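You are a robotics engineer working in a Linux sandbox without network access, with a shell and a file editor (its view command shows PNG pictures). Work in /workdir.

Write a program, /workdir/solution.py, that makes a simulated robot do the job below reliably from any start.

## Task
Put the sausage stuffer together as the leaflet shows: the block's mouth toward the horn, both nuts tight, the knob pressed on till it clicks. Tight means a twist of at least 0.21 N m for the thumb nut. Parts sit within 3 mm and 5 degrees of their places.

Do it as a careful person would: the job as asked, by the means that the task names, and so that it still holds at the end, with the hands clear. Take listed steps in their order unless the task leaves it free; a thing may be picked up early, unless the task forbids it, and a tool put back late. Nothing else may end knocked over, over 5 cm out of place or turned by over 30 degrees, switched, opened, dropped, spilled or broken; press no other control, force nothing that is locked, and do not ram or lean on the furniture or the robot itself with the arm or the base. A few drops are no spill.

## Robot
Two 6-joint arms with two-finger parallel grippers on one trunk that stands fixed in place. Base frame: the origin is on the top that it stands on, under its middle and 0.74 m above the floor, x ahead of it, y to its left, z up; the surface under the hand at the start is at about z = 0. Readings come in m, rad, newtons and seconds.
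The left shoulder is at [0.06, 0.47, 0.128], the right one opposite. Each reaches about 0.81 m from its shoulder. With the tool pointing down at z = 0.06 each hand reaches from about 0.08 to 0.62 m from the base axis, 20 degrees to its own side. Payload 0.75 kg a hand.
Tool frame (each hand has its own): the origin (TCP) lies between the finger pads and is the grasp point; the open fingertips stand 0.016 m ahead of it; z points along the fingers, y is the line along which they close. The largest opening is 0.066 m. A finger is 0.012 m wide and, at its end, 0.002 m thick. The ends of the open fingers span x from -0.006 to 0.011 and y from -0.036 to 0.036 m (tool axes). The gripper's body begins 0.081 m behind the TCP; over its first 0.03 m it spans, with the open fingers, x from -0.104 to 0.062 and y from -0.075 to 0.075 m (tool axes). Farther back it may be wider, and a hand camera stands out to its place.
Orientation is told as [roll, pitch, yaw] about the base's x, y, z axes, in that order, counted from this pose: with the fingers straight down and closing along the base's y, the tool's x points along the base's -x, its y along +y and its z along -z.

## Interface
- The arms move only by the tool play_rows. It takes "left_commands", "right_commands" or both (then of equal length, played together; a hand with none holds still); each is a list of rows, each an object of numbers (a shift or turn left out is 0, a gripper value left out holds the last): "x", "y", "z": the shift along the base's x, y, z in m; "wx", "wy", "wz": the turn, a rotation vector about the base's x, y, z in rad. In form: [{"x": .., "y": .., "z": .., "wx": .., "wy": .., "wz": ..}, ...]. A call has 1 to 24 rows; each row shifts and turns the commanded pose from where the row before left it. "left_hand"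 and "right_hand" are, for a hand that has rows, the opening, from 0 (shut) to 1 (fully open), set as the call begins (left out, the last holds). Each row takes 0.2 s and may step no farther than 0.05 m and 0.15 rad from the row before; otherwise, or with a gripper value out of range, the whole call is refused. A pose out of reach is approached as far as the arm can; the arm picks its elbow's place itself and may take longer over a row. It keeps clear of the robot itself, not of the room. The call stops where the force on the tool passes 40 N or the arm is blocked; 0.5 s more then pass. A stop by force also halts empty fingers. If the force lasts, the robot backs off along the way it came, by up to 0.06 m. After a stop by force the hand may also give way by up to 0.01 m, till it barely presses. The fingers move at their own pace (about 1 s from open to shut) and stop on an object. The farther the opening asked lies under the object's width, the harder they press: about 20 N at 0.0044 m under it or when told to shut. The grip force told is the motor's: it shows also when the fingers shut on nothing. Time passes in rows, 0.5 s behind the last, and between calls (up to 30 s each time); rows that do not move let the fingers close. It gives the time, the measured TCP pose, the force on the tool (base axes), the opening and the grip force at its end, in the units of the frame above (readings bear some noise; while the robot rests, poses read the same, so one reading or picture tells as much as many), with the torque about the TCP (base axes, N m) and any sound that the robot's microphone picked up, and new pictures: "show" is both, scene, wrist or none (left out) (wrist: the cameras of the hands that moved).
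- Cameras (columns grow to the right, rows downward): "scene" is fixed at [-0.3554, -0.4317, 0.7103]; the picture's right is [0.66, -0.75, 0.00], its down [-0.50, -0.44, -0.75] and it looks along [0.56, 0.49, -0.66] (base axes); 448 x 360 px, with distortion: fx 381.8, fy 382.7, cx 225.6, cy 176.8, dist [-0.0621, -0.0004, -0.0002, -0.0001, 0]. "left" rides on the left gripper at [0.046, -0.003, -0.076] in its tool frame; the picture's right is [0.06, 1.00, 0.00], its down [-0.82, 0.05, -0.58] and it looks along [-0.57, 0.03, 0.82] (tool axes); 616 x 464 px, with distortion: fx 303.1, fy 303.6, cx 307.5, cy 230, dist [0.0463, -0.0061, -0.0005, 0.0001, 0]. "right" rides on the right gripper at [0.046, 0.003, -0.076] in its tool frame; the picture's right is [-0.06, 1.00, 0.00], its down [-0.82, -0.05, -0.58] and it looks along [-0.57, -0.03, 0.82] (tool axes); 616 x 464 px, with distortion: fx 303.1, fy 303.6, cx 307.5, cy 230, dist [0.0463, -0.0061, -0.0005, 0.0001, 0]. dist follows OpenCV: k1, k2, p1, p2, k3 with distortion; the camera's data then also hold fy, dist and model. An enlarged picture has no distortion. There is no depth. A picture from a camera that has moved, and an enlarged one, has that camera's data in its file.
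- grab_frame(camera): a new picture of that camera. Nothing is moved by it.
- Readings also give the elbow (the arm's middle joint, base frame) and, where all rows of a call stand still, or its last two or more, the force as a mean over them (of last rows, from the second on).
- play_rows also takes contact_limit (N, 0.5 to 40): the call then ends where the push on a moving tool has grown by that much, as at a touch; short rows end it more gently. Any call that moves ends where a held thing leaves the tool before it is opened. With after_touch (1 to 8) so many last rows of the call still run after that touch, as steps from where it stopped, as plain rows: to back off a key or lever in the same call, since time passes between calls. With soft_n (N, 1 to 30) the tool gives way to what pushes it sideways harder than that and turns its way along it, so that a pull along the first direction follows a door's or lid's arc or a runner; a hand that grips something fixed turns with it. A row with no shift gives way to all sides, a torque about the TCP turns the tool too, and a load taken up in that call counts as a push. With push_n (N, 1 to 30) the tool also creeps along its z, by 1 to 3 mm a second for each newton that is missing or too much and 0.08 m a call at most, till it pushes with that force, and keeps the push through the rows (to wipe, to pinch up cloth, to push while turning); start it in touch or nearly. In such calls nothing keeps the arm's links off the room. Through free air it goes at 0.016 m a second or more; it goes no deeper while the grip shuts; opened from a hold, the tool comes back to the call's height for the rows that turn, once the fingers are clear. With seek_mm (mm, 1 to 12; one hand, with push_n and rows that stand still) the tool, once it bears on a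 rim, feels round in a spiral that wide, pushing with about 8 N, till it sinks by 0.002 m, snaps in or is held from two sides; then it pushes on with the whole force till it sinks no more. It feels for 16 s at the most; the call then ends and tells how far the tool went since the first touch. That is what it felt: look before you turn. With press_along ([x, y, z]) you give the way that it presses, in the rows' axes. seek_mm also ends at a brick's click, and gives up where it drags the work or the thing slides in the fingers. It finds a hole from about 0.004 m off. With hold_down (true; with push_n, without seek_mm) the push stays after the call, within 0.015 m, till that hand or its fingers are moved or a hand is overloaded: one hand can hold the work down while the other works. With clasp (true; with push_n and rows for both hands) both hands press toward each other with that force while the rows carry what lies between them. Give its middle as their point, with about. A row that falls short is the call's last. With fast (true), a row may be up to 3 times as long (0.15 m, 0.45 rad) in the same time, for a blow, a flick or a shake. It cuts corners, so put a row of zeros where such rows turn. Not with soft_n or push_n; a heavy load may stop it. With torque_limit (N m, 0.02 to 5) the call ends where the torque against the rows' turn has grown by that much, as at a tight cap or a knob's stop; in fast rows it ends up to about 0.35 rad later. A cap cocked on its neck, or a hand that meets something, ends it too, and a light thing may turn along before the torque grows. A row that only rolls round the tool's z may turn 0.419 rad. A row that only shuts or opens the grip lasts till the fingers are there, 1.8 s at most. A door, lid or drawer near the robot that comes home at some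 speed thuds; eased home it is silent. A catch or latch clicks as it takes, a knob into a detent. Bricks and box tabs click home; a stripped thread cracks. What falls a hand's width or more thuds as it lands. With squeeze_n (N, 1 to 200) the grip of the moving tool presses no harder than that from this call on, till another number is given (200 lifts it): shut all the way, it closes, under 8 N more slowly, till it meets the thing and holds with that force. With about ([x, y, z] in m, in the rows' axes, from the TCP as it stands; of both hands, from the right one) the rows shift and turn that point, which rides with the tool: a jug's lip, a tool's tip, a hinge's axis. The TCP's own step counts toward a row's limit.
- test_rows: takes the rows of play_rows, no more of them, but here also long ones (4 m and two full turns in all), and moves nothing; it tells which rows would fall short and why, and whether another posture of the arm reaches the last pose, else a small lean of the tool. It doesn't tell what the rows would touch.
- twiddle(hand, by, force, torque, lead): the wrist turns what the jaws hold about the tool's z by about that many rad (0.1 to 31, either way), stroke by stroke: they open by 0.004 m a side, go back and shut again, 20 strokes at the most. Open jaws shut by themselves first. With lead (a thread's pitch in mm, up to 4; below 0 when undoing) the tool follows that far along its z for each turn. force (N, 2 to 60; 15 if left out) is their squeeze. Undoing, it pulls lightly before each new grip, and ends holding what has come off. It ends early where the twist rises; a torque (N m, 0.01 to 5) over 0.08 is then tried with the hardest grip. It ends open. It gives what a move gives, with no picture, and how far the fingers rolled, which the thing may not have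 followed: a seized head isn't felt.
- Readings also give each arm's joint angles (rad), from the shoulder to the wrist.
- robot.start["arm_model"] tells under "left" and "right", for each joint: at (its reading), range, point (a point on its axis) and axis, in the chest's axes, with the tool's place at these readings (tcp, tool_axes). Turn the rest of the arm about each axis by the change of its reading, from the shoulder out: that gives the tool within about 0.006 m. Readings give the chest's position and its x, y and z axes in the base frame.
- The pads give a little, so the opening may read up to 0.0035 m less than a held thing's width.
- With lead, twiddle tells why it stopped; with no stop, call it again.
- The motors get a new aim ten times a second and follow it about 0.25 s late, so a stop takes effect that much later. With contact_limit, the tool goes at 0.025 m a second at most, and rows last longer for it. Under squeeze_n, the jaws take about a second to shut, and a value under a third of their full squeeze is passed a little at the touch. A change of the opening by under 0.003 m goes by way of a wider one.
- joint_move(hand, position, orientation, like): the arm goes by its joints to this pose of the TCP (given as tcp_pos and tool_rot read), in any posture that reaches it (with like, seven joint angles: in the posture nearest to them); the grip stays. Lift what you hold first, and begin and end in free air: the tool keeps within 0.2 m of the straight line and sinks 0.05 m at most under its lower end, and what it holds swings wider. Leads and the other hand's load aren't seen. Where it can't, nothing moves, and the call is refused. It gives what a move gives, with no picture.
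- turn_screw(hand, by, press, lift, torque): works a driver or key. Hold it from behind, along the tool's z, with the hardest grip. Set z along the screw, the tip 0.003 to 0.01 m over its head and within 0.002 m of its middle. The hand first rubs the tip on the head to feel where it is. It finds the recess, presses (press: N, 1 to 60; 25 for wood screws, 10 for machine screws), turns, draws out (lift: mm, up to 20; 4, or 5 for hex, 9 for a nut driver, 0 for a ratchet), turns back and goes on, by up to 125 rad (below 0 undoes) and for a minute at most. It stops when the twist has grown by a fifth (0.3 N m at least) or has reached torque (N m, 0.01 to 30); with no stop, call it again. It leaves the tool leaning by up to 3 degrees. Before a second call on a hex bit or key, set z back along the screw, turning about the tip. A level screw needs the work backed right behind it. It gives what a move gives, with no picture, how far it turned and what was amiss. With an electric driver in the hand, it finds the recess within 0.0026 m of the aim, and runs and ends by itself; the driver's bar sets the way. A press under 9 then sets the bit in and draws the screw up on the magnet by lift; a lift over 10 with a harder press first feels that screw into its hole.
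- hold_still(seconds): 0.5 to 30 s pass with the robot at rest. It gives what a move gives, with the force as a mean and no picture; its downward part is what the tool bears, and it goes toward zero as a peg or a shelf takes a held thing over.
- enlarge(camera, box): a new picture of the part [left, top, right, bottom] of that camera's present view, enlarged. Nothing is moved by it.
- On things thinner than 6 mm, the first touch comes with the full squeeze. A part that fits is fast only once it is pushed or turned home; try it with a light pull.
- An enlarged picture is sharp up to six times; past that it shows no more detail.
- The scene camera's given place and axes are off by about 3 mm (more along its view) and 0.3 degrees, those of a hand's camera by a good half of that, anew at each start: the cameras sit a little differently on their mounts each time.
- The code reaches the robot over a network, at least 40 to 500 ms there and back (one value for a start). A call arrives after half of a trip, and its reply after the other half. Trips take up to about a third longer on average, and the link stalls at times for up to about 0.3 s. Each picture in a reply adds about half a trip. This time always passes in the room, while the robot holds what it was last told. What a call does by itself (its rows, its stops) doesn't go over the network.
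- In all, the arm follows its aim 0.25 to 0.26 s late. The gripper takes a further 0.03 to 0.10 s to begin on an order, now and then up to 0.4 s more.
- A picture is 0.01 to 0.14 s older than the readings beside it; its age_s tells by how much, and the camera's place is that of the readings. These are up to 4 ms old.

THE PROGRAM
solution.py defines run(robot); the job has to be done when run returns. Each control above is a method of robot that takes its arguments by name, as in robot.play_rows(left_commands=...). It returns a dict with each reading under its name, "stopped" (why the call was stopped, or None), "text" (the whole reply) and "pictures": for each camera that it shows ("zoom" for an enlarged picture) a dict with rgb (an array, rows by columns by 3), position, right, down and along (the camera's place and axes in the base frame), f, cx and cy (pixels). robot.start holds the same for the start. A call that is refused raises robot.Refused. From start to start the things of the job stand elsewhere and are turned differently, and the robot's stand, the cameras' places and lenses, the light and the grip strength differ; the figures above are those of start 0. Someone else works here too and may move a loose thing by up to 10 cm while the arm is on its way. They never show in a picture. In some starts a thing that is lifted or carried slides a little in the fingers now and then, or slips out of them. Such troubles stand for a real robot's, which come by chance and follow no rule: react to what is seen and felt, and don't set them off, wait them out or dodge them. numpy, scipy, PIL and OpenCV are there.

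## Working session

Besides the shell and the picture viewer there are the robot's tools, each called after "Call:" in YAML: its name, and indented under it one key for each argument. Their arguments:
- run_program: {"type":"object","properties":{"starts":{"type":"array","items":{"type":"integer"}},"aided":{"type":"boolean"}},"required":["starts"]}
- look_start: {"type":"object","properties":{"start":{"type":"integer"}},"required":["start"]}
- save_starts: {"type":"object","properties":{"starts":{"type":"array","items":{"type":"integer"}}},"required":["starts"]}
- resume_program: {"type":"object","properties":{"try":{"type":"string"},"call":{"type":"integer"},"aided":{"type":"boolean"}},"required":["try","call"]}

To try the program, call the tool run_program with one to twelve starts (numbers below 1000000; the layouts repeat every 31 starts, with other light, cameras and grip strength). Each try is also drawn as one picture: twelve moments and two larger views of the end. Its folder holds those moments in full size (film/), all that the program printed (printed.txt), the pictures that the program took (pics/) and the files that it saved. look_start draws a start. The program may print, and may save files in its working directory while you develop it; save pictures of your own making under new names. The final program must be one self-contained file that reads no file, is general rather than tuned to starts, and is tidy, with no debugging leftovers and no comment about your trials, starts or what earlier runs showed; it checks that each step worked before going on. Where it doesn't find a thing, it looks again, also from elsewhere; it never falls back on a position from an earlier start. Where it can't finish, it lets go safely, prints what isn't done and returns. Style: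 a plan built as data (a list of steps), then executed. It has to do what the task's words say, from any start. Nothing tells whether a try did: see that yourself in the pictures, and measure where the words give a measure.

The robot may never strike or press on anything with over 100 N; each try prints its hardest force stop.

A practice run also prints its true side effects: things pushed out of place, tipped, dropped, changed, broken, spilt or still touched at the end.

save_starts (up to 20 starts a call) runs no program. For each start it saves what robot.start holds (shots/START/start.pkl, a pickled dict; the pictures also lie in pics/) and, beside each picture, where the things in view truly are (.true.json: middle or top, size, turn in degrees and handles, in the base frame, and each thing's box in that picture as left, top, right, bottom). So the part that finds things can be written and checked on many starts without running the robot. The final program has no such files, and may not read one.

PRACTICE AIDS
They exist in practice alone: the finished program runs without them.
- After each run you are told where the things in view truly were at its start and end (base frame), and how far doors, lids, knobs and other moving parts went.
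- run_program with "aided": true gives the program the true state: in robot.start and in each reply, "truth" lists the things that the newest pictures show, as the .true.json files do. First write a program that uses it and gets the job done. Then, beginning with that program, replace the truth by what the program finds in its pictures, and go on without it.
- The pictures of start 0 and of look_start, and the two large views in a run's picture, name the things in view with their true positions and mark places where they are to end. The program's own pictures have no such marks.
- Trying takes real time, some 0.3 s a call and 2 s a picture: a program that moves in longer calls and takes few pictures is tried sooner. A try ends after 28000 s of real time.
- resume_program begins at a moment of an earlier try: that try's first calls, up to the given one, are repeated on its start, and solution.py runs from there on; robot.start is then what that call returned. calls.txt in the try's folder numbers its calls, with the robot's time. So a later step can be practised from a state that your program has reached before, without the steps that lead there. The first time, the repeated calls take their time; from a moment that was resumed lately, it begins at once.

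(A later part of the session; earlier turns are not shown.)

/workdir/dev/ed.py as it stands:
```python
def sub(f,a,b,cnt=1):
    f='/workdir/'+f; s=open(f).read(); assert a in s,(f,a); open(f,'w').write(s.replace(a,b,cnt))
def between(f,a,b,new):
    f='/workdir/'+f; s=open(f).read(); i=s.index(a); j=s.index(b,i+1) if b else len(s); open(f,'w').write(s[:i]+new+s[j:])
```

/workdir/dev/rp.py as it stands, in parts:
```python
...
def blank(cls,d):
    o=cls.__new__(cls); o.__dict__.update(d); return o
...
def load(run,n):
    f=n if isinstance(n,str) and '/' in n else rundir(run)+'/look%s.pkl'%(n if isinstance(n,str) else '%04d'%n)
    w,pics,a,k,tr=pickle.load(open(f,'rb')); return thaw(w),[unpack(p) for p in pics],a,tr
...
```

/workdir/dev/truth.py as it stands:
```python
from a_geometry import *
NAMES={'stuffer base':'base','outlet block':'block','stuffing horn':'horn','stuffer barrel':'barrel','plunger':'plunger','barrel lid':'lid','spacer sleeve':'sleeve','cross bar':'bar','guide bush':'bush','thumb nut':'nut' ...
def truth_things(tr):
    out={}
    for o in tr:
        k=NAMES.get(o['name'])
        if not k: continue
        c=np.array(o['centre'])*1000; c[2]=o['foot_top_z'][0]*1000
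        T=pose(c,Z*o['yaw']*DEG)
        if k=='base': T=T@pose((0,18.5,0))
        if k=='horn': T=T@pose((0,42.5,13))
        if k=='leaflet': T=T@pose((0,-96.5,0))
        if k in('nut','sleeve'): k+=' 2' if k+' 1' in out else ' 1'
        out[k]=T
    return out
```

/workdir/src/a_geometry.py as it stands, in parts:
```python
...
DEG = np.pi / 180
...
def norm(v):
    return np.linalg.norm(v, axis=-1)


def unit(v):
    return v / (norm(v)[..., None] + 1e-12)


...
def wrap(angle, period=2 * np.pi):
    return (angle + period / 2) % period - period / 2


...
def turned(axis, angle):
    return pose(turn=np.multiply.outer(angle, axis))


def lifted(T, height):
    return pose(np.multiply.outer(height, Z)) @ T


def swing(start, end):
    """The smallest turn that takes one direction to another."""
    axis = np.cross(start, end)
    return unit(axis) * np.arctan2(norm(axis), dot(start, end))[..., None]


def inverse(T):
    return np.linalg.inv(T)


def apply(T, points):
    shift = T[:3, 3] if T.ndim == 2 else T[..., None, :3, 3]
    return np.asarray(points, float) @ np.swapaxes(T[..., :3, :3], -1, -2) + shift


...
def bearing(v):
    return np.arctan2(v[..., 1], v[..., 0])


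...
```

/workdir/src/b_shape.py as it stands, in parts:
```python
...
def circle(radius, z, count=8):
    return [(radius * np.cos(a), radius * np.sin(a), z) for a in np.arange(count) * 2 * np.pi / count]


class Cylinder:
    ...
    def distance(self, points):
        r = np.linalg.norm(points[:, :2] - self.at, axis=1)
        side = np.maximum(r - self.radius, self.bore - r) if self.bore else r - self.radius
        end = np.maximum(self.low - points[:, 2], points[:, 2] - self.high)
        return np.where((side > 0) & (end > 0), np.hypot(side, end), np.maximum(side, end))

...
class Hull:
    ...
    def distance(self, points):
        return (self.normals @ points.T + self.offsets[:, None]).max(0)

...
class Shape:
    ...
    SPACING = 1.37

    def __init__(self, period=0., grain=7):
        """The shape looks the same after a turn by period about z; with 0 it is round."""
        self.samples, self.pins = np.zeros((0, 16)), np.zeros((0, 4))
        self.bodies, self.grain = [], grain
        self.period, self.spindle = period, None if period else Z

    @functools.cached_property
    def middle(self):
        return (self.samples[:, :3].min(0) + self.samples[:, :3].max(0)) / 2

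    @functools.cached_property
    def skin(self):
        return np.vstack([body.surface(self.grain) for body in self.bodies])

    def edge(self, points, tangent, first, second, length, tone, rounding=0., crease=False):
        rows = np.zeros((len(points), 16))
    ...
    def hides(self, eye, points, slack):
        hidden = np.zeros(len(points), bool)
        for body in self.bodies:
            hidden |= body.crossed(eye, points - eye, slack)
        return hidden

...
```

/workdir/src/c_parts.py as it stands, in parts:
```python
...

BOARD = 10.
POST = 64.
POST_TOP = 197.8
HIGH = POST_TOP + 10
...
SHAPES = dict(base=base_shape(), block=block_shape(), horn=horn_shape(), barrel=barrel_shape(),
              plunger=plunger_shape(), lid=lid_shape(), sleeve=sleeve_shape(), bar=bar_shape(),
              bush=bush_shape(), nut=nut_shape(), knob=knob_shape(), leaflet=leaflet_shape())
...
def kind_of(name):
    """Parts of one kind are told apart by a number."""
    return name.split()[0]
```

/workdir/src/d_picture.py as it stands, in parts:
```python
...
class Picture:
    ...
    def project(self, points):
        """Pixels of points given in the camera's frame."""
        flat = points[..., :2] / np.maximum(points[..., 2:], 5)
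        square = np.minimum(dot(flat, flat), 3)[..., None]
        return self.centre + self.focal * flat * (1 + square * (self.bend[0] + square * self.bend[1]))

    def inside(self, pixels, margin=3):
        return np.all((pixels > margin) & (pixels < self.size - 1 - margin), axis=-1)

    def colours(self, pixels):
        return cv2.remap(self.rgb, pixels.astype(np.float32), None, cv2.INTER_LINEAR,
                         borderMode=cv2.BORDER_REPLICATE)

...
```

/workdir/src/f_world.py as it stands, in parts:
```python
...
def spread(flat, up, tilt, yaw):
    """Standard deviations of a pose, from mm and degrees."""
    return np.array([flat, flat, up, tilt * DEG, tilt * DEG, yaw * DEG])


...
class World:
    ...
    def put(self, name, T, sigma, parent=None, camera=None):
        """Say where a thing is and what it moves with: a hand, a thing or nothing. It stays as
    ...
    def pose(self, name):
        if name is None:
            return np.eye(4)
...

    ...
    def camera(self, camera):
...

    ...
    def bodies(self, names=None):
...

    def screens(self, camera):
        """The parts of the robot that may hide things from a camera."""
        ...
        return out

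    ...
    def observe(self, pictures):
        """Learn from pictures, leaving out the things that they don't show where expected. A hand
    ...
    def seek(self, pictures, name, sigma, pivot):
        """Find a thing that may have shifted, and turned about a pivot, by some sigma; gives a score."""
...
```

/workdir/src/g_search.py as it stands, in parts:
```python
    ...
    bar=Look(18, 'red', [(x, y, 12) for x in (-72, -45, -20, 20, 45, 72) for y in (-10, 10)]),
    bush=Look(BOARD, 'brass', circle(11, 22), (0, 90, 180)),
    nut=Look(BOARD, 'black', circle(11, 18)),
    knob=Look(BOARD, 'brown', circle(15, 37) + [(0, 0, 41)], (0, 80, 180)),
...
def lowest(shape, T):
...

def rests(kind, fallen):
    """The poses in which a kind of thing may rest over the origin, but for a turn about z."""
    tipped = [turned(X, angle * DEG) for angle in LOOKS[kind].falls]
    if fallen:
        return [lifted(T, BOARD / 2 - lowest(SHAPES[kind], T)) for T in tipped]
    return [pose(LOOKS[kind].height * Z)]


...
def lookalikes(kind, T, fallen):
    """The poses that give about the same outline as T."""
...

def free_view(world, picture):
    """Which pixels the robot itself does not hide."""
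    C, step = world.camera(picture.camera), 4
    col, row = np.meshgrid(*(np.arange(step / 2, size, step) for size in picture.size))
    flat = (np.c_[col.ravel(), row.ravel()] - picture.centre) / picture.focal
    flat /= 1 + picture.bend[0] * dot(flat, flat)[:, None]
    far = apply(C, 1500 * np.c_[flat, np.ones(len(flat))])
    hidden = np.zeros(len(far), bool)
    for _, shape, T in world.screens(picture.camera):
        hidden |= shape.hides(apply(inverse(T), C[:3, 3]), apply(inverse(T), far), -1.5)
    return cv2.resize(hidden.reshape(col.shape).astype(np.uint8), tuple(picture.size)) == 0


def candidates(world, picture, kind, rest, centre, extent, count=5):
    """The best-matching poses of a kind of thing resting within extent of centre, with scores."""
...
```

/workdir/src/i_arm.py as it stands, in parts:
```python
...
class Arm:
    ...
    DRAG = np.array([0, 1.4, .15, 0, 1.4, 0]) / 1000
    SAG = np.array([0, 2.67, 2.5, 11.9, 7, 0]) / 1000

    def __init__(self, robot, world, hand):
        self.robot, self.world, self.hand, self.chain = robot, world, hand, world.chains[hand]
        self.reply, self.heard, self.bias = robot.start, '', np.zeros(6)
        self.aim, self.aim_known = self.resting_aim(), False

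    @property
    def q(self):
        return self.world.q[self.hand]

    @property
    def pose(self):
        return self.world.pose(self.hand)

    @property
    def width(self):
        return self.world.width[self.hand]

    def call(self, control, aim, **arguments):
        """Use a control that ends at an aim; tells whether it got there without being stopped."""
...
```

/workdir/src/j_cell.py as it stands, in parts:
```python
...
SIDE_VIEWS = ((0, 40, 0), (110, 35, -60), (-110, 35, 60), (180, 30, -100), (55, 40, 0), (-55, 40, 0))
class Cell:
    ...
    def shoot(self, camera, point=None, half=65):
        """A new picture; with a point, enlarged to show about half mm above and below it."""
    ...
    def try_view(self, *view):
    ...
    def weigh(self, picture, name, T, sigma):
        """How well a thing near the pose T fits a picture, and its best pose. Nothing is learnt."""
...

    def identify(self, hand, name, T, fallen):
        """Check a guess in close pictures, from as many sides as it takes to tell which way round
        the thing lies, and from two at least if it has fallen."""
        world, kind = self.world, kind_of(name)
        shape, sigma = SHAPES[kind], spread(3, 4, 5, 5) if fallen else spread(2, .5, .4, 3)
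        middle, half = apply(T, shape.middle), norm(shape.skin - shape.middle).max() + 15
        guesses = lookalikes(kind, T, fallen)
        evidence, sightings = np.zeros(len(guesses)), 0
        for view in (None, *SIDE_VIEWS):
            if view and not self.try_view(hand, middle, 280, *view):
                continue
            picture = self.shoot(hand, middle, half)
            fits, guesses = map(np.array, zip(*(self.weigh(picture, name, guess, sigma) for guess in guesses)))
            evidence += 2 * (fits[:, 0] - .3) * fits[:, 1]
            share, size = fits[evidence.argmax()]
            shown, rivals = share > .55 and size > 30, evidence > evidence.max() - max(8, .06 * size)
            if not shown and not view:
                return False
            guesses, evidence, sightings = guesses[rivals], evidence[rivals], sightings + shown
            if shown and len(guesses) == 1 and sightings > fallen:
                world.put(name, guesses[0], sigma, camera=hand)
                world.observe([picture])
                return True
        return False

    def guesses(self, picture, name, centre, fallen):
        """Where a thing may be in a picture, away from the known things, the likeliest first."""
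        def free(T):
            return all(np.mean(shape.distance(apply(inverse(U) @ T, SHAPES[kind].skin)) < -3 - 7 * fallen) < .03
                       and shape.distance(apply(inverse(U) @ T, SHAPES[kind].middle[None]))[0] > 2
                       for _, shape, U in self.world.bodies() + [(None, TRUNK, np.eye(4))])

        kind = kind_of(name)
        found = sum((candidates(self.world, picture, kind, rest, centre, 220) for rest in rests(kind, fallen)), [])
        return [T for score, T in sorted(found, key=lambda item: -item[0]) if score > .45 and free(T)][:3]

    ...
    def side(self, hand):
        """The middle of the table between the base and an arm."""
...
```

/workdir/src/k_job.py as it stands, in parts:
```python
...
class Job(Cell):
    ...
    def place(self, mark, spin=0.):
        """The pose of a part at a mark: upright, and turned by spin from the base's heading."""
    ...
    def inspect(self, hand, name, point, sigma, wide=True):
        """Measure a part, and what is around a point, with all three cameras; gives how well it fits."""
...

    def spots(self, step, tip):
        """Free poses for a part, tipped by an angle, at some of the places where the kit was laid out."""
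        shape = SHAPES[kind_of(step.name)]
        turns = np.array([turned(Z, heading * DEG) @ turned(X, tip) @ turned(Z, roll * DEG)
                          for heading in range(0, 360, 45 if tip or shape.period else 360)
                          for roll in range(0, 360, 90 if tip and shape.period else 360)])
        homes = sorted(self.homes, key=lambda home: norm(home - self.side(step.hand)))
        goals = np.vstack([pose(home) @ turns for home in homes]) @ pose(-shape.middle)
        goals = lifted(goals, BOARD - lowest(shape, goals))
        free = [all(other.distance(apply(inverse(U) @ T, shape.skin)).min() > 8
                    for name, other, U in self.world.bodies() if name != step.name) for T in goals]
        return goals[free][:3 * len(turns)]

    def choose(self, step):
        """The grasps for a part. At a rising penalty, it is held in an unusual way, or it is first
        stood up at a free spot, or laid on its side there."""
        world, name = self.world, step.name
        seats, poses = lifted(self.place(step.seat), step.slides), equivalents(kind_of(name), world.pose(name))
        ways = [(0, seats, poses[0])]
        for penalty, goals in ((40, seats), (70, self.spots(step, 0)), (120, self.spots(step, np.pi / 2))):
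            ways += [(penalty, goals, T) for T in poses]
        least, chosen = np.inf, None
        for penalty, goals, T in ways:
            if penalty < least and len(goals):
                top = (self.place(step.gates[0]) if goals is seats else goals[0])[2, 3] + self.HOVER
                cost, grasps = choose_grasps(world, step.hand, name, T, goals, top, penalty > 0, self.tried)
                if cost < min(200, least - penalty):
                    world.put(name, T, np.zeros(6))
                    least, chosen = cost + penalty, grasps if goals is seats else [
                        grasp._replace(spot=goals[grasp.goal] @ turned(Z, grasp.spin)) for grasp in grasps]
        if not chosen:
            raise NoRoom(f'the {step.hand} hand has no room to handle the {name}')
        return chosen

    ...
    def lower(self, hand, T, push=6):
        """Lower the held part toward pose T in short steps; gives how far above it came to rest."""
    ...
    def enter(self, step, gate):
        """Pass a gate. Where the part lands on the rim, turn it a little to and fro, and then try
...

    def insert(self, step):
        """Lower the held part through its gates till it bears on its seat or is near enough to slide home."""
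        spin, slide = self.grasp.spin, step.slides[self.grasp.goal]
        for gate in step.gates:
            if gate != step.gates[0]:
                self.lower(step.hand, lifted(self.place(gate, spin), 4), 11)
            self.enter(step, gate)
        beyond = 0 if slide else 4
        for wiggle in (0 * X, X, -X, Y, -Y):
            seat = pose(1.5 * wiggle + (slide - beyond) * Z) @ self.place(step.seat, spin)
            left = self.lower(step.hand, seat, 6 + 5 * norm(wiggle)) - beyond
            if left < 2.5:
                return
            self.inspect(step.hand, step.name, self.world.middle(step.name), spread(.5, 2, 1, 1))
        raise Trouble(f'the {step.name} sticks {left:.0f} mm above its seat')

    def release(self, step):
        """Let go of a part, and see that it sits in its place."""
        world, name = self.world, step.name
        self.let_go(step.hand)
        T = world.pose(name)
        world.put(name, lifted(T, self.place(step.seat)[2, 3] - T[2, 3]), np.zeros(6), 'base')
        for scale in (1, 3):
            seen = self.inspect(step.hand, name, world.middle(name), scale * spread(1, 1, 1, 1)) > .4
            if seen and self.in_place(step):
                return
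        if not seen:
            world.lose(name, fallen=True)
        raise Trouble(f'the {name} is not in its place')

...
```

View /workdir/pics/m.png

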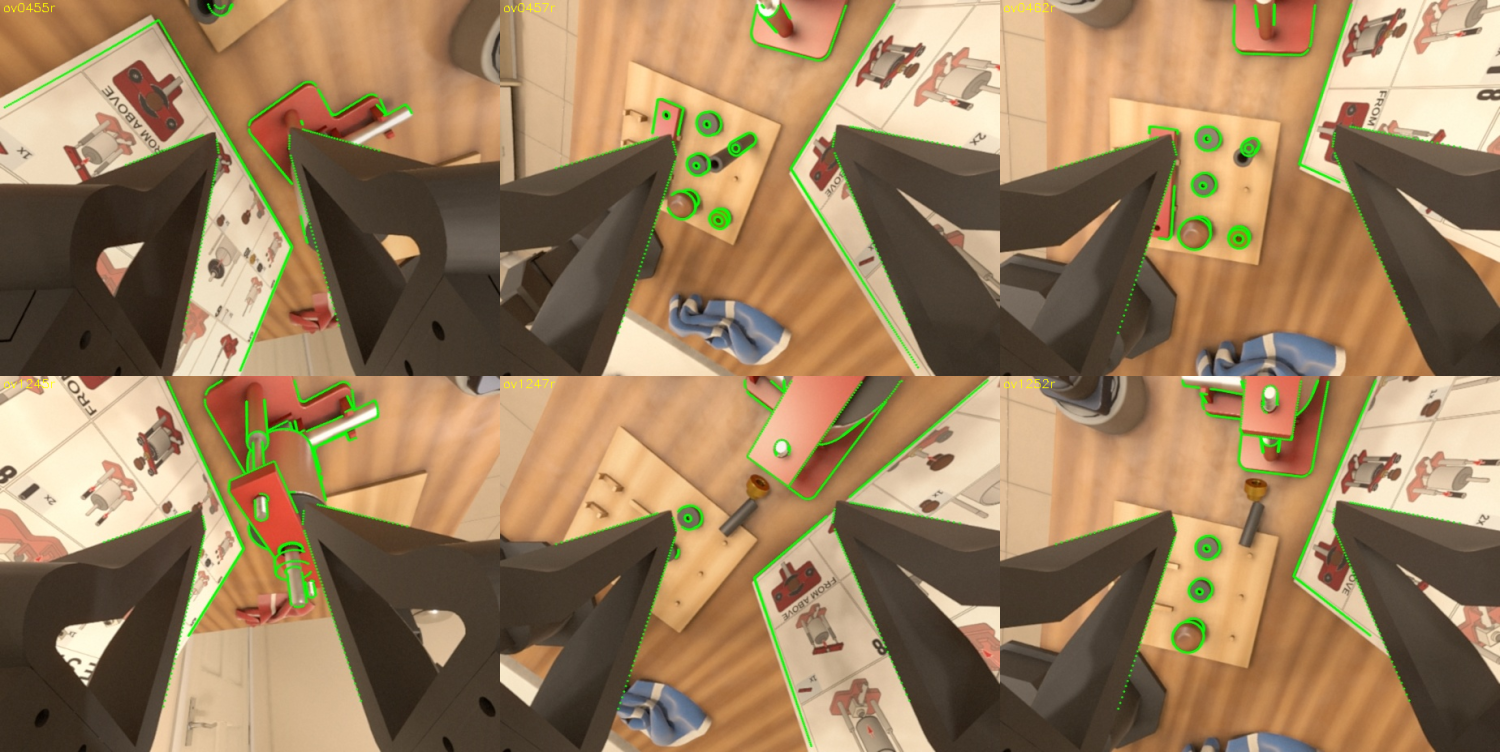

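```bash
cd /workdir/dev && grep "t6.*bush" /tmp/b.txt | sed 's/\.0//g' | head -12; python3 - <<'EOF'
from rp import *
for n in (1247,1252):
    w,pics,a,tr=load('025_start6',n); w.observe(pics); c=blank(Cell,dict(world=w))
    for ang in (0,30,45,65,90,135,180):
        T=turned(X,ang*DEG); rest=lifted(T,5-lowest(SHAPES['bush'],T)); t=time.time()
        r=candidates(w,pics[0],'bush',rest,np.array([220,-100,0]),220)
        print(n,ang,[(round(s,2),apply(T,SHAPES['bush'].middle),T[:3,2]) for s,T in r[:2]],'%.1f'%(time.time()-t))
EOF
```

```text
_start6 1248 bush     [214 -36 20] 19/42 36/131 32/132 39/188 44/151 38/203 47/129 45/133 45/184 38/186 41/186 47/141 38/160
_start6 1272 bush     [212 -8 24] 1/34
_start6 1273 bush     [225 -61 11] 37/161 46/122 44/121
_start6 1279 bush     [237 18 26] 9/7
_start6 1284 bush     [214 -60 19] 43/120 54/55
_start6 1290 bush     [216 -69 20] 30/149 35/111 21/135
_start6 1299 bush     [218 -62 16] 34/220 31/168 40/217
_start6 1304 bush     [135 38 21] 46/37
_start6 1308 bush     [212 -59 22] 40/147 24/186 34/126
_start6 1317 bush     [219 -62 20] 37/218 25/164 36/218
_start6 1325 bush     [217 -67 22] 38/219 33/175 36/220
_start6 1342 bush     [221 -59 20] 41/129 36/136 37/126 39/188 47/151 40/184 48/128 47/134 45/156 37/186 42/140 35/186 35/158
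1247 0 [(0.67, array([220.0, -58.5, 15.7]), array([0.0, 0.0, 1.0])), (0.31, array([71.2, -243.9, 15.7]), array([0.0, 0.0, 1.0]))] 0.4
1247 30 [(0.67, array([218.6, -60.6, 19.2]), array([0.1, 0.5, 0.9])), (0.65, array([217.9, -57.8, 19.2]), array([0.5, -0.1, 0.9]))] 3.5
1247 45 [(0.71, array([219.7, -61.5, 19.5]), array([-0.0, 0.7, 0.7])), (0.65, array([217.5, -57.2, 19.5]), array([0.6, -0.4, 0.7]))] 3.1
1247 65 [(0.74, array([219.4, -61.2, 18.6]), array([-0.1, 0.9, 0.4])), (0.58, array([217.8, -57.1, 18.6]), array([0.7, -0.6, 0.4]))] 3.2
1247 90 [(0.69, array([216.8, -45.7, 19.9]), array([0.1, -1.0, 0.0])), (0.64, array([218.2, -55.7, 19.9]), array([-0.0, 1.0, 0.0]))] 3.2
1247 135 [(0.6, array([219.3, -57.3, 23.1]), array([-0.0, -0.7, -0.7])), (0.53, array([219.5, -56.8, 23.1]), array([-0.4, 0.6, -0.7]))] 3.2
1247 180 [(0.56, array([220.0, -59.9, 15.7]), array([0.0, -0.0, -1.0])), (0.29, array([72.9, -244.3, 15.7]), array([0.0, -0.0, -1.0]))] 0.2
1252 0 [(0.67, array([220.0, -60.7, 15.7]), array([0.0, 0.0, 1.0])), (0.37, array([188.6, -276.6, 15.7]), array([0.0, 0.0, 1.0]))] 0.2
1252 30 [(0.67, array([221.2, -58.8, 19.2]), array([-0.3, -0.4, 0.9])), (0.67, array([218.0, -58.1, 19.2]), array([0.3, -0.4, 0.9]))] 3.3
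1252 45 [(0.67, array([217.9, -58.4, 19.5]), array([0.6, -0.4, 0.7])), (0.66, array([222.0, -59.0, 19.5]), array([-0.5, -0.5, 0.7]))] 3.4
1252 65 [(0.72, array([219.0, -62.4, 18.6]), array([-0.0, 0.9, 0.4])), (0.6, array([217.5, -57.5, 18.6]), array([0.6, -0.7, 0.4]))] 3.1
1252 90 [(0.59, array([216.9, -46.7, 19.9]), array([0.1, -1.0, 0.0])), (0.52, array([220.5, -62.1, 19.9]), array([0.8, -0.5, 0.0]))] 3.2
1252 135 [(0.58, array([219.8, -58.4, 23.1]), array([-0.2, 0.7, -0.7])), (0.57, array([220.4, -60.3, 23.1]), array([-0.6, 0.4, -0.7]))] 3.2
1252 180 [(0.55, array([220.7, -60.7, 15.7]), array([0.0, -0.0, -1.0])), (0.38, array([187.2, -282.7, 15.7]), array([0.0, -0.0, -1.0]))] 0.2
```

```bash
cd /workdir && cp -r src src_old3 && cat dev/ed.py && grep -n "spindle" src/*.py && sed -n '/^class Shape/,/def line/p' src/b_shape.py && cat src/d_picture.py | sed -n 5,45p
```

```text
def sub(f,a,b,cnt=1):
    f='/workdir/'+f; s=open(f).read(); assert a in s,(f,a); open(f,'w').write(s.replace(a,b,cnt))
def between(f,a,b,new):
    f='/workdir/'+f; s=open(f).read(); i=s.index(a); j=s.index(b,i+1) if b else len(s); open(f,'w').write(s[:i]+new+s[j:])
src/b_shape.py:96:        self.period, self.spindle = period, None if period else Z
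src/c_parts.py:64:    shape.spindle = Y
src/f_world.py:128:        own, spindle = np.kron(np.eye(2), self.pose(name)[:3, :3].T), self.things[name].shape.spindle
src/f_world.py:129:        return own if spindle is None else np.diag(np.r_[1, 1, 1, 1 - spindle]) @ own
src/f_world.py:380:            T, spindle, camera = self.pose(name), self.things[name].shape.spindle, views[0][0].camera
src/f_world.py:382:            if spindle is not None:
src/f_world.py:383:                found = moved(T, np.r_[found[:3, 3] - T[:3, 3], swing(T[:3, :3] @ spindle, found[:3, :3] @ spindle)])
src/k_job.py:121:        axis = Z if shape.spindle is None else shape.spindle
class Shape:
    """A rigid body. Each edge sample has a point, a tangent, the normals of its two faces, a
    rounding radius, its length, a tone, and whether it also shows when both faces are seen."""
    SPACING = 1.37

    def __init__(self, period=0., grain=7):
        """The shape looks the same after a turn by period about z; with 0 it is round."""
        self.samples, self.pins = np.zeros((0, 16)), np.zeros((0, 4))
        self.bodies, self.grain = [], grain
        self.period, self.spindle = period, None if period else Z

    def middle(self):
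        return (self.samples[:, :3].min(0) + self.samples[:, :3].max(0)) / 2

    def skin(self):
        return np.vstack([body.surface(self.grain) for body in self.bodies])

    def edge(self, points, tangent, first, second, length, tone, rounding=0., crease=False):
        rows = np.zeros((len(points), 16))
        for i, column in enumerate((points, tangent, first, second)):
            rows[:, 3 * i:3 * i + 3] = column
        rows[:, 12], rows[:, 13], rows[:, 14], rows[:, 15] = rounding, length, tone, crease
        self.samples = np.vstack([self.samples, rows])

    def fractions(self, length):
        count = int(length / self.SPACING) + 1
        return (np.arange(count) + .5) / count, length / count

    def line(self, start, end, first, second, tone, **how):


class Picture:
    """A camera picture with its lens model and the measurements made in it."""

    def __init__(self, camera, data):
        self.camera = camera
        self.rgb = data['rgb'].astype(np.float32)
        self.size = np.array(self.rgb.shape[1::-1])
        self.focal = np.array([data['f'], data.get('fy', data['f'])])
        self.centre = np.array([data['cx'], data['cy']])
        self.bend = np.array(data.get('dist', [0, 0]))[:2]
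        axes = np.array([data['right'], data['down'], data['along']]).T
        self.told = pose(1000 * np.array(data['position']), Rotation.from_matrix(axes).as_rotvec())
        self.floor = .2 * float(np.percentile(self.rgb[::4, ::4], 75))
        self.fields, self.fits = {}, {}

    def project(self, points):
        """Pixels of points given in the camera's frame."""
        flat = points[..., :2] / np.maximum(points[..., 2:], 5)
        square = np.minimum(dot(flat, flat), 3)[..., None]
        return self.centre + self.focal * flat * (1 + square * (self.bend[0] + square * self.bend[1]))

    def inside(self, pixels, margin=3):
        return np.all((pixels > margin) & (pixels < self.size - 1 - margin), axis=-1)

    def colours(self, pixels):
        return cv2.remap(self.rgb, pixels.astype(np.float32), None, cv2.INTER_LINEAR,
                         borderMode=cv2.BORDER_REPLICATE)

    def slope(self):
        log = np.log(cv2.GaussianBlur(self.rgb, (0, 0), 1.) + self.floor)
        return (cv2.Sobel(log, -1, 1, 0) + 1j * cv2.Sobel(log, -1, 0, 1)) / 8

    def field(self, tone, blur):
        """Blurred edge directions as complex numbers; for ANY with doubled angle."""
        if tone not in self.fields:
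            if tone == ANY:
                field = dot(self.slope, self.slope) / (dot(self.slope, self.slope.conj()) + .04 ** 2)
            else:
```

```bash
cd /workdir/dev && python3 - <<'EOF'
from ed import *
sub('src/b_shape.py','''    @functools.cached_property
    def middle(self):''','''    @property
    def axis(self):
        return Z if self.spindle is None else self.spindle

    @functools.cached_property
    def middle(self):''')
sub('src/k_job.py','''        axis = Z if shape.spindle is None else shape.spindle
        turn = wrap(bearing(T[:3, 1]) - np.pi / 2, shape.period) if shape.period else 0
        return norm([*T[:2, 3], max(T[2, 3], 0)]) < 3 and max(norm(swing(axis, T[:3, :3] @ axis)), abs(turn)) < 5 * DEG
''','''        tilt = norm(swing(shape.axis, T[:3, :3] @ shape.axis))
        turn = wrap(bearing(T[:3, 1]) - np.pi / 2, shape.period) if shape.period else 0
        return norm([*T[:2, 3], max(T[2, 3], 0)]) < 3 and max(tilt, abs(turn)) < 5 * DEG
''')
sub('src/g_search.py',"circle(11, 22), (0, 90, 180))","circle(11, 22), (0, 65, 90, 180))")
sub('src/g_search.py',"circle(11, 18)),","circle(11, 18), (0, 25, 90)),")
sub('src/g_search.py',"lifted(T, BOARD / 2 - lowest","lifted(T, PLATE / 2 - lowest")
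sub('src/c_parts.py',"BOARD = 10.\n","BOARD = 10.\nPLATE = 16.\n")
sub('src/g_search.py','''def free_view(world''','''def mouth_sign(world, picture, T):
    """For a block at pose T: 1 if a picture shows its dark mouth, -1 if a plain side there, else 0."""
    C = world.camera(picture.camera)
    points = apply(T, [(x, -23, 18) for x in (-16, -4, 0, 4, 16)])
    pixels = picture.project(apply(inverse(C), points))
    facing = T[:3, 1] @ unit(points[2] - C[:3, 3])
    hidden = any(shape.hides(apply(inverse(U), C[:3, 3]), apply(inverse(U), points), -1).any()
                 for name, shape, U in world.screens(picture.camera) + world.bodies() if name != 'block')
    if hidden or facing < .05 or not picture.inside(pixels).all():
        return 0
    shade = picture.colours(pixels[None])[0].sum(1)
    ratio = shade[1:-1].max() / shade[[0, -1]].min()
    if DEBUG: print('   facing %.2f ratio %.2f' % (facing, ratio), end='')
    return int(ratio < .65) - int(ratio > .8 and facing > .3)


def free_view(world''')
between('src/j_cell.py','    def identify(','    def guesses(','''    def close_views(self, hand, shape, T):
        """Enlarged pictures of a shape at pose T: from where the hand is, then from other sides."""
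        middle, half = apply(T, shape.middle), norm(shape.skin - shape.middle).max() + 15
        for view in (None, *SIDE_VIEWS):
            if not view or self.try_view(hand, middle, 280, *view):
                yield self.shoot(hand, middle, half)

    def identify(self, hand, name, T, fallen):
        """Check a guess from as many sides as it takes to tell which way round the thing lies, and
        from two at least if it has fallen."""
        world, kind = self.world, kind_of(name)
        shape, sigma = SHAPES[kind], spread(3, 5, 5, 5) if fallen else spread(2, .5, .4, 3)
        pictures, guesses = self.close_views(hand, shape, T), lookalikes(kind, T, fallen)
        evidence, sightings = np.zeros(len(guesses)), 0
        for picture in pictures:
            fits, guesses = map(np.array, zip(*(self.weigh(picture, name, guess, sigma) for guess in guesses)))
            evidence += 2 * (fits[:, 0] - .3) * fits[:, 1]
            best, (share, size) = guesses[evidence.argmax()], fits[evidence.argmax()]
            shown, rivals = share > .55 and size > 30, evidence > evidence.max() - max(8, .06 * size)
            guesses, evidence, sightings = guesses[rivals], evidence[rivals], sightings + shown
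            if not sightings or share < .3 and size > 60:
                break
            if shown and sightings > fallen and min(guesses[:, :3, :3] @ shape.axis @ best[:3, :3] @ shape.axis) > .7:
                world.put(name, best, sigma, camera=hand)
                world.observe([picture])
                return kind != 'block' or self.find_mouth(itertools.chain([picture], pictures))
        return False

    def find_mouth(self, pictures):
        """Look at the block till one side shows the mouth or three show none; tells whether so."""
        world, turns = self.world, turned(Z, np.arange(4) * np.pi / 2)
        for picture in pictures:
            world.seek([picture], 'block', spread(1, 1, .5, 1), world.middle('block'))
            world.observe([picture])
            signs = np.array([mouth_sign(world, picture, T) for T in world.pose('block') @ turns])
            turns = turns[signs == max(signs.max(initial=0), 0)]
            if len(turns) == 1:
                world.put('block', world.pose('block') @ turns[0], np.zeros(6))
                return True
        del world.things['block']
        return False

''')
sub('src/j_cell.py','max(signs.max(initial=0), 0)','signs.max(initial=0)')
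sub('src/j_cell.py','SHAPES[kind].middle[None]))[0] > 2','SHAPES[kind].middle[None]))[0] > 1.5')
between('src/k_job.py','    def spots(','    def choose(','''    def spots(self, step, tip):
        """Free poses for a part, tipped by an angle, on the boards between the pegs that held the kit."""
        def free(skin):
            return (norm(skin[:, None] - self.homes - 6 * Z).min() > 9
                    and all(other.distance(apply(inverse(U), skin)).min() > 8
                            for name, other, U in self.world.bodies() if name != step.name))

        shape = SHAPES[kind_of(step.name)]
        turns = np.array([turned(Z, heading * DEG) @ turned(X, tip) @ turned(Z, roll * DEG)
                          for heading in range(0, 360, 45 if tip or shape.period else 360)
                          for roll in range(0, 360, 90 if tip and shape.period else 360)])
        places = [(a + b) / 2 for a, b in itertools.combinations(self.homes, 2) if norm(a - b) < 160]
        places.sort(key=lambda place: norm(place - self.side(step.hand)))
        goals = np.vstack([pose(place) @ turns for place in places]) @ pose(-shape.middle)
        goals = lifted(goals, BOARD - lowest(shape, goals))
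        return goals[[free(apply(T, shape.skin)) for T in goals]][:3 * len(turns)]

''')
between('src/k_job.py','    def insert(','    def release(','''    def insert(self, step):
        """Lower the held part through its gates, and work it down to its seat or to where it is
        to slide home."""
        spin, slide = self.grasp.spin, step.slides[self.grasp.goal]
        for gate in step.gates:
            if gate != step.gates[0]:
                self.lower(step.hand, lifted(self.place(gate, spin), 4), 11)
            self.enter(step, gate)
        beyond = 0 if slide else 4
        for wiggle in (0 * X, X, -X, Y, -Y):
            seat = pose(1.5 * wiggle + (slide - beyond) * Z) @ self.place(step.seat, spin)
            if self.lower(step.hand, seat, 6 + 5 * norm(wiggle)) < beyond + 2.5:
                break
            self.inspect(step.hand, step.name, self.world.middle(step.name), spread(.5, 2, 1, 1))

''')
EOF
cat > mouth.py <<'EOF'
from rp import *
import g_search; g_search.DEBUG=True
for d in sorted(sum((glob.glob('/workdir/runs/%s_*'%r) for r in sys.argv[1:]),[])):
  for f in sorted(glob.glob(d+'/look0[01]*s.pkl')):
    n=int(f[-9:-5]); a=pickle.load(open(f,'rb'))[2]
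    if isinstance(a[-1],str) and a[-1]=='weigh' and a[0]=='block':
        w,pics,a,tr=load('',f)
        name,T,sigma=a[:3]; fallen=sigma[2]>1
        c=blank(Cell,dict(world=w)); res=[c.weigh(pics[0],name,G,sigma) for G in lookalikes('block',T,fallen)]
        fit,G=max(res,key=lambda r:(r[0].share-.3)*r[0].size)
        w.put(name,G,sigma,camera=pics[0].camera); w.observe(pics)
        print(d[-11:],n,fallen,'%.2f'%fit.share,end='')
        print('  ',[mouth_sign(w,pics[0],T) for T in w.pose('block')@turned(Z,np.arange(4)*np.pi/2)])
EOF
(python3 mouth.py 020 022 024 > /tmp/a.txt & python3 mouth.py 021 023 025 >/tmp/b.txt; wait); cat /tmp/a.txt /tmp/b.txt; cat dry.py; cd ..; rm pics/m.png; python3 dev/mont.py 2 700 1 runs/022_start3/film/11* runs/022_start17/film/11*
```

```text
/020_start1 28 False 0.88   facing 0.08 ratio 0.30   facing 0.23 ratio 1.03   [1, 0, 0, 0]
020_start11 27 False 0.84   facing 0.10 ratio 0.28   facing 0.26 ratio 1.02   [1, 0, 0, 0]
020_start14 33 False 0.85   facing 0.09 ratio 0.26   facing 0.24 ratio 1.01   [1, 0, 0, 0]
/020_start8 28 False 0.87   facing 0.09 ratio 0.26   facing 0.18 ratio 1.05   [1, 0, 0, 0]
/020_start9 28 False 0.88   facing 0.10 ratio 0.28   facing 0.21 ratio 1.01   [1, 0, 0, 0]
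022_start16 27 False 0.85   facing 0.23 ratio 1.04   [0, 0, 0, 0]
022_start17 27 False 0.81   facing 0.28 ratio 1.01   [0, 0, 0, 0]
022_start18 27 False 0.87   facing 0.09 ratio 0.31   facing 0.24 ratio 1.04   [1, 0, 0, 0]
022_start19 27 False 0.84   facing 0.08 ratio 0.27   facing 0.26 ratio 1.01   [1, 0, 0, 0]
/022_start3 27 False 0.86   facing 0.07 ratio 0.28   facing 0.26 ratio 1.05   [1, 0, 0, 0]
/022_start4 28 False 0.85   facing 0.12 ratio 0.29   facing 0.20 ratio 1.03   [1, 0, 0, 0]
/024_start0 27 False 0.84   facing 0.06 ratio 0.29   facing 0.26 ratio 1.01   [1, 0, 0, 0]
024_start16 27 False 0.85   facing 0.23 ratio 1.04   [0, 0, 0, 0]
024_start19 27 False 0.84   facing 0.08 ratio 0.27   facing 0.25 ratio 0.99   [1, 0, 0, 0]
021_start16 27 False 0.85   facing 0.23 ratio 1.05   [0, 0, 0, 0]
/021_start3 27 False 0.85   facing 0.07 ratio 0.27   facing 0.26 ratio 1.04   [1, 0, 0, 0]
/021_start3 72 True 0.74   [0, 0, 0, 0]
/021_start4 28 False 0.85   facing 0.12 ratio 0.29   facing 0.20 ratio 1.05   [1, 0, 0, 0]
/021_start4 73 True 0.94   facing 0.21 ratio 0.26   [1, 0, 0, 0]
023_start16 27 False 0.86   facing 0.22 ratio 1.03   [0, 0, 0, 0]
023_start16 73 True 0.95   facing 0.15 ratio 0.31   facing 0.13 ratio 1.06   [1, 0, 0, 0]
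023_start16 75 True 0.98   facing 0.32 ratio 0.96   facing 0.28 ratio 1.05   [0, -1, 0, 0]
/023_start4 28 False 0.85   facing 0.12 ratio 0.29   facing 0.20 ratio 1.04   [1, 0, 0, 0]
/023_start4 78 True 0.94   facing 0.22 ratio 0.29   [1, 0, 0, 0]
/023_start4 80 True 1.00   facing 0.47 ratio 0.99   [0, 0, -1, 0]
/023_start4 82 True 0.85   facing 0.40 ratio 1.02   [0, 0, -1, 0]
/023_start7 28 False 0.86   facing 0.05 ratio 0.27   facing 0.17 ratio 1.02   [1, 0, 0, 0]
/023_start7 72 True 0.94   facing 0.20 ratio 0.27   [1, 0, 0, 0]
/023_start7 74 True 0.99   facing 0.46 ratio 1.01   [0, 0, 0, -1]
025_start12 28 False 0.92   facing 0.06 ratio 0.32   facing 0.17 ratio 1.02   [1, 0, 0, 0]
025_start12 80 True 0.95   facing 0.27 ratio 0.25   facing 0.09 ratio 1.03   [1, 0, 0, 0]
025_start12 82 True 1.00   facing 0.46 ratio 1.02   facing 0.08 ratio 1.06   [0, 0, -1, 0]
025_start12 113 True 0.99   facing 0.25 ratio 0.26   facing 0.11 ratio 1.10   [0, 1, 0, 0]
025_start12 115 True 0.99   facing 0.45 ratio 1.01   facing 0.09 ratio 1.03   [0, 0, -1, 0]
025_start12 117 True 0.84   facing 0.38 ratio 1.07   [0, 0, 0, -1]
025_start12 120 True 1.00   facing 0.21 ratio 0.25   facing 0.30 ratio 0.99   [1, 0, 0, -1]
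025_start13 27 False 0.84   facing 0.08 ratio 0.26   facing 0.25 ratio 1.01   [1, 0, 0, 0]
025_start13 78 True 0.75   [0, 0, 0, 0]
025_start13 80 True 1.00   facing 0.22 ratio 1.05   facing 0.39 ratio 1.01   [0, 0, -1, 0]
025_start13 112 True 0.87   [0, 0, 0, 0]
025_start13 114 True 0.88   facing 0.45 ratio 1.01   [0, 0, 0, -1]
/025_start2 28 False 0.90   facing 0.13 ratio 0.28   facing 0.14 ratio 1.02   [1, 0, 0, 0]
/025_start2 85 True 0.97   facing 0.59 ratio 1.13   [0, -1, 0, 0]
/025_start2 87 True 0.85   facing 0.88 ratio 1.01   [0, 0, 0, -1]
/025_start6 27 False 0.86   facing 0.26 ratio 1.03   [0, 0, 0, 0]
/025_start6 72 True 0.76   facing 0.93 ratio 1.01   [0, 0, -1, 0]
/025_start6 74 True 0.98   facing 0.35 ratio 1.16   facing 0.84 ratio 1.01   [0, 0, -1, -1]
/025_start6 100 True 0.61   facing 0.92 ratio 1.02   [0, 0, 0, -1]
/025_start6 102 True 0.73   facing 0.81 ratio 1.02   [0, 0, 0, -1]
/025_start6 138 True 0.64   facing 0.95 ratio 1.03   [0, -1, 0, 0]
/025_start6 140 True 0.77   facing 0.81 ratio 1.02   [0, 0, 0, -1]
/025_start6 166 True 0.90   facing 0.18 ratio 0.30   facing 0.08 ratio 1.00   [1, 0, 0, 0]
/025_start6 168 True 0.99   facing 0.48 ratio 1.00   [0, 0, -1, 0]
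"""dry.py [-f] starts : plan only; -f puts each part in a random fallen pose"""
import sys,os; sys.path[:0]=['/workdir/src','/workdir/dev']
os.environ['OMP_NUM_THREADS']=os.environ['OPENBLAS_NUM_THREADS']='1'
from k_job import *
from truth import truth_things
import pickle,json,time
np.set_printoptions(linewidth=200,suppress=True,precision=1)
class Fake:
    class Refused(Exception): pass
    def __init__(s,start): s.start=start; s.rows=0
import h_room,k_job,inspect as _i
COST=[]
def spy(*a):
    c,g=h_room.choose_grasps(*a); COST.append((c,g and g[0].tool)); return c,g
k_job.choose_grasps=spy
W=[0]; LINE=[]
def play(self,aims,opening=None,**k):
    self.aim=self.world.q[self.hand]=aims[-1]; self.heard='snap'
    if opening is not None: self.world.width[self.hand]=opening or W[0]
    return True
Arm.play=play; Arm.SLACK=Arm.DRAG=Arm.SAG=np.zeros(6); Arm.reset_aim=Arm.can_reach=lambda *a:True
no=lambda *a,**k:1
Job.confirm=Job.inspect=Job.check_base=Job.check_loose=Job.shoot=World.seek=World.observe=World.lose=no
old=Job.choose
def choose(s,step):
    COST.clear(); gs=old(s,step); g=gs[0]; c=[c for c,t in COST if t is g.tool][0]
    LINE.append('%s%d/%d=%d%s%s'%(step.hand[0],round(np.arccos(np.clip(-g.tool[2,2],-1,1))/DEG)*np.sign(g.tool[2,0]),g.goal,c,'t'*(g.opening!=GRIPS[kind_of(step.name)].opening),'' if g.spot is None else 'UP' if g.spot[2,2]>.9 else 'LIE')); return gs
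Job.choose=choose
oc=Job.carry
def carry(s,step):
    r=oc(s,step); k=([g is s.grasp for g in s.grasps]+[True]).index(True)
    if k or not r: LINE.append('ALT%d%s'%(k,r))
    return r
Job.carry=carry
F='-f' in sys.argv
for s in map(int,[a for a in sys.argv[1:] if a[0]!='-']):
    seed=s; s%=100; d=pickle.load(open(f'/workdir/shots/{s}/start.pkl','rb')); job=Job(Fake(d),PLAN); w=job.world; rng=np.random.default_rng(seed)
    T=truth_things(json.load(open(f'/workdir/shots/{s}/pics/000_scene.true.json'))['things'])
    if seed>=100:
        for h in HANDS:
            for key in ('offset','foot'): w.x[w.slots[h,key]]=rng.normal(size=6)*World.ARM_ERRORS[key]*.8
        def jit(names,a,b):
            c=np.mean([T[k][:3,3] for k in names],axis=0)*[1,1,0]; M=pose(c+rng.uniform(-a,a,3)*[1,1,0],rng.uniform(-b,b)*DEG*Z)@pose(-c)
            for k in names: T[k]=M@T[k]
        L=[k for k in T if k in('block','barrel','plunger','lid')]; jit(['base'],12,10); jit(L,5,1); jit([k for k in T if k not in L+['base','leaflet']],8,4); jit(['leaflet'],8,4)
    print('START',seed,T['base'][:3,3],round(bearing(T['base'][:3,0])/DEG),len(T))
    if len(T)<14: continue
    for k in T: w.put(k,T[k],np.zeros(6))
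    job.homes=[U[:3,3] for n,_,U in w.bodies() if LOOKS[kind_of(n)].height==BOARD]
    w.floor=10; line=''
    for step in PLAN:
        if not step.gates: continue
        t=time.time(); name=step.name; kind=kind_of(name); W[0]=GRIPS[kind].width; LINE.clear(); sh=SHAPES[kind]; info=''
        while F:
            r=rests(kind,True); U=r[-1] if kind not in('horn','bar','lid') else r[0]; l=lookalikes(kind,U,True); U=l[rng.integers(len(l))] if kind=='block' else U
            if kind in('nut','bush','knob'): U=turned(X,rng.choice([90,180])*DEG)
            U=turned(Z,rng.uniform(0,7))@U; p=T[name][:3,3]+rng.uniform(0,.8)*(T['base'][:3,3]-T[name][:3,3])+rng.normal(size=3)*30
            U=pose(p-apply(U,sh.middle))@U; U=lifted(U,rng.choice([0,10])-lowest(sh,U))
            if all(x.distance(apply(inverse(V)@U,sh.skin)).min()>3 for n,x,V in w.bodies()+[(0,TRUNK,np.eye(4))] if n!=name): w.put(name,U,np.zeros(6)); info=f'{w.middle(name)} {U[:3,2]}'; break
        try:
            job.park(step.hand); job.bring(step); job.insert(step); job.release(step)
        except Trouble as e:
            LINE.append('T:'+str(e)[4:28])
            try:
                assert not w.held(step.hand); job.park(step.hand); step=step._replace(hand=OTHER[step.hand]); job.bring(step); job.insert(step); job.release(step)
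            except (Trouble,AssertionError) as e:
                LINE.append('FAIL:'+str(e)[4:28]); w.put(name,job.place(step.seat),np.zeros(6),'base')
        job.tried=[]
        if F: print('  ',name,info,*LINE,'%.0fs'%(time.time()-t),flush=True)
        line+=f'{name[:3]} {" ".join(LINE)} '
    F or print('   ',line,flush=True)
```

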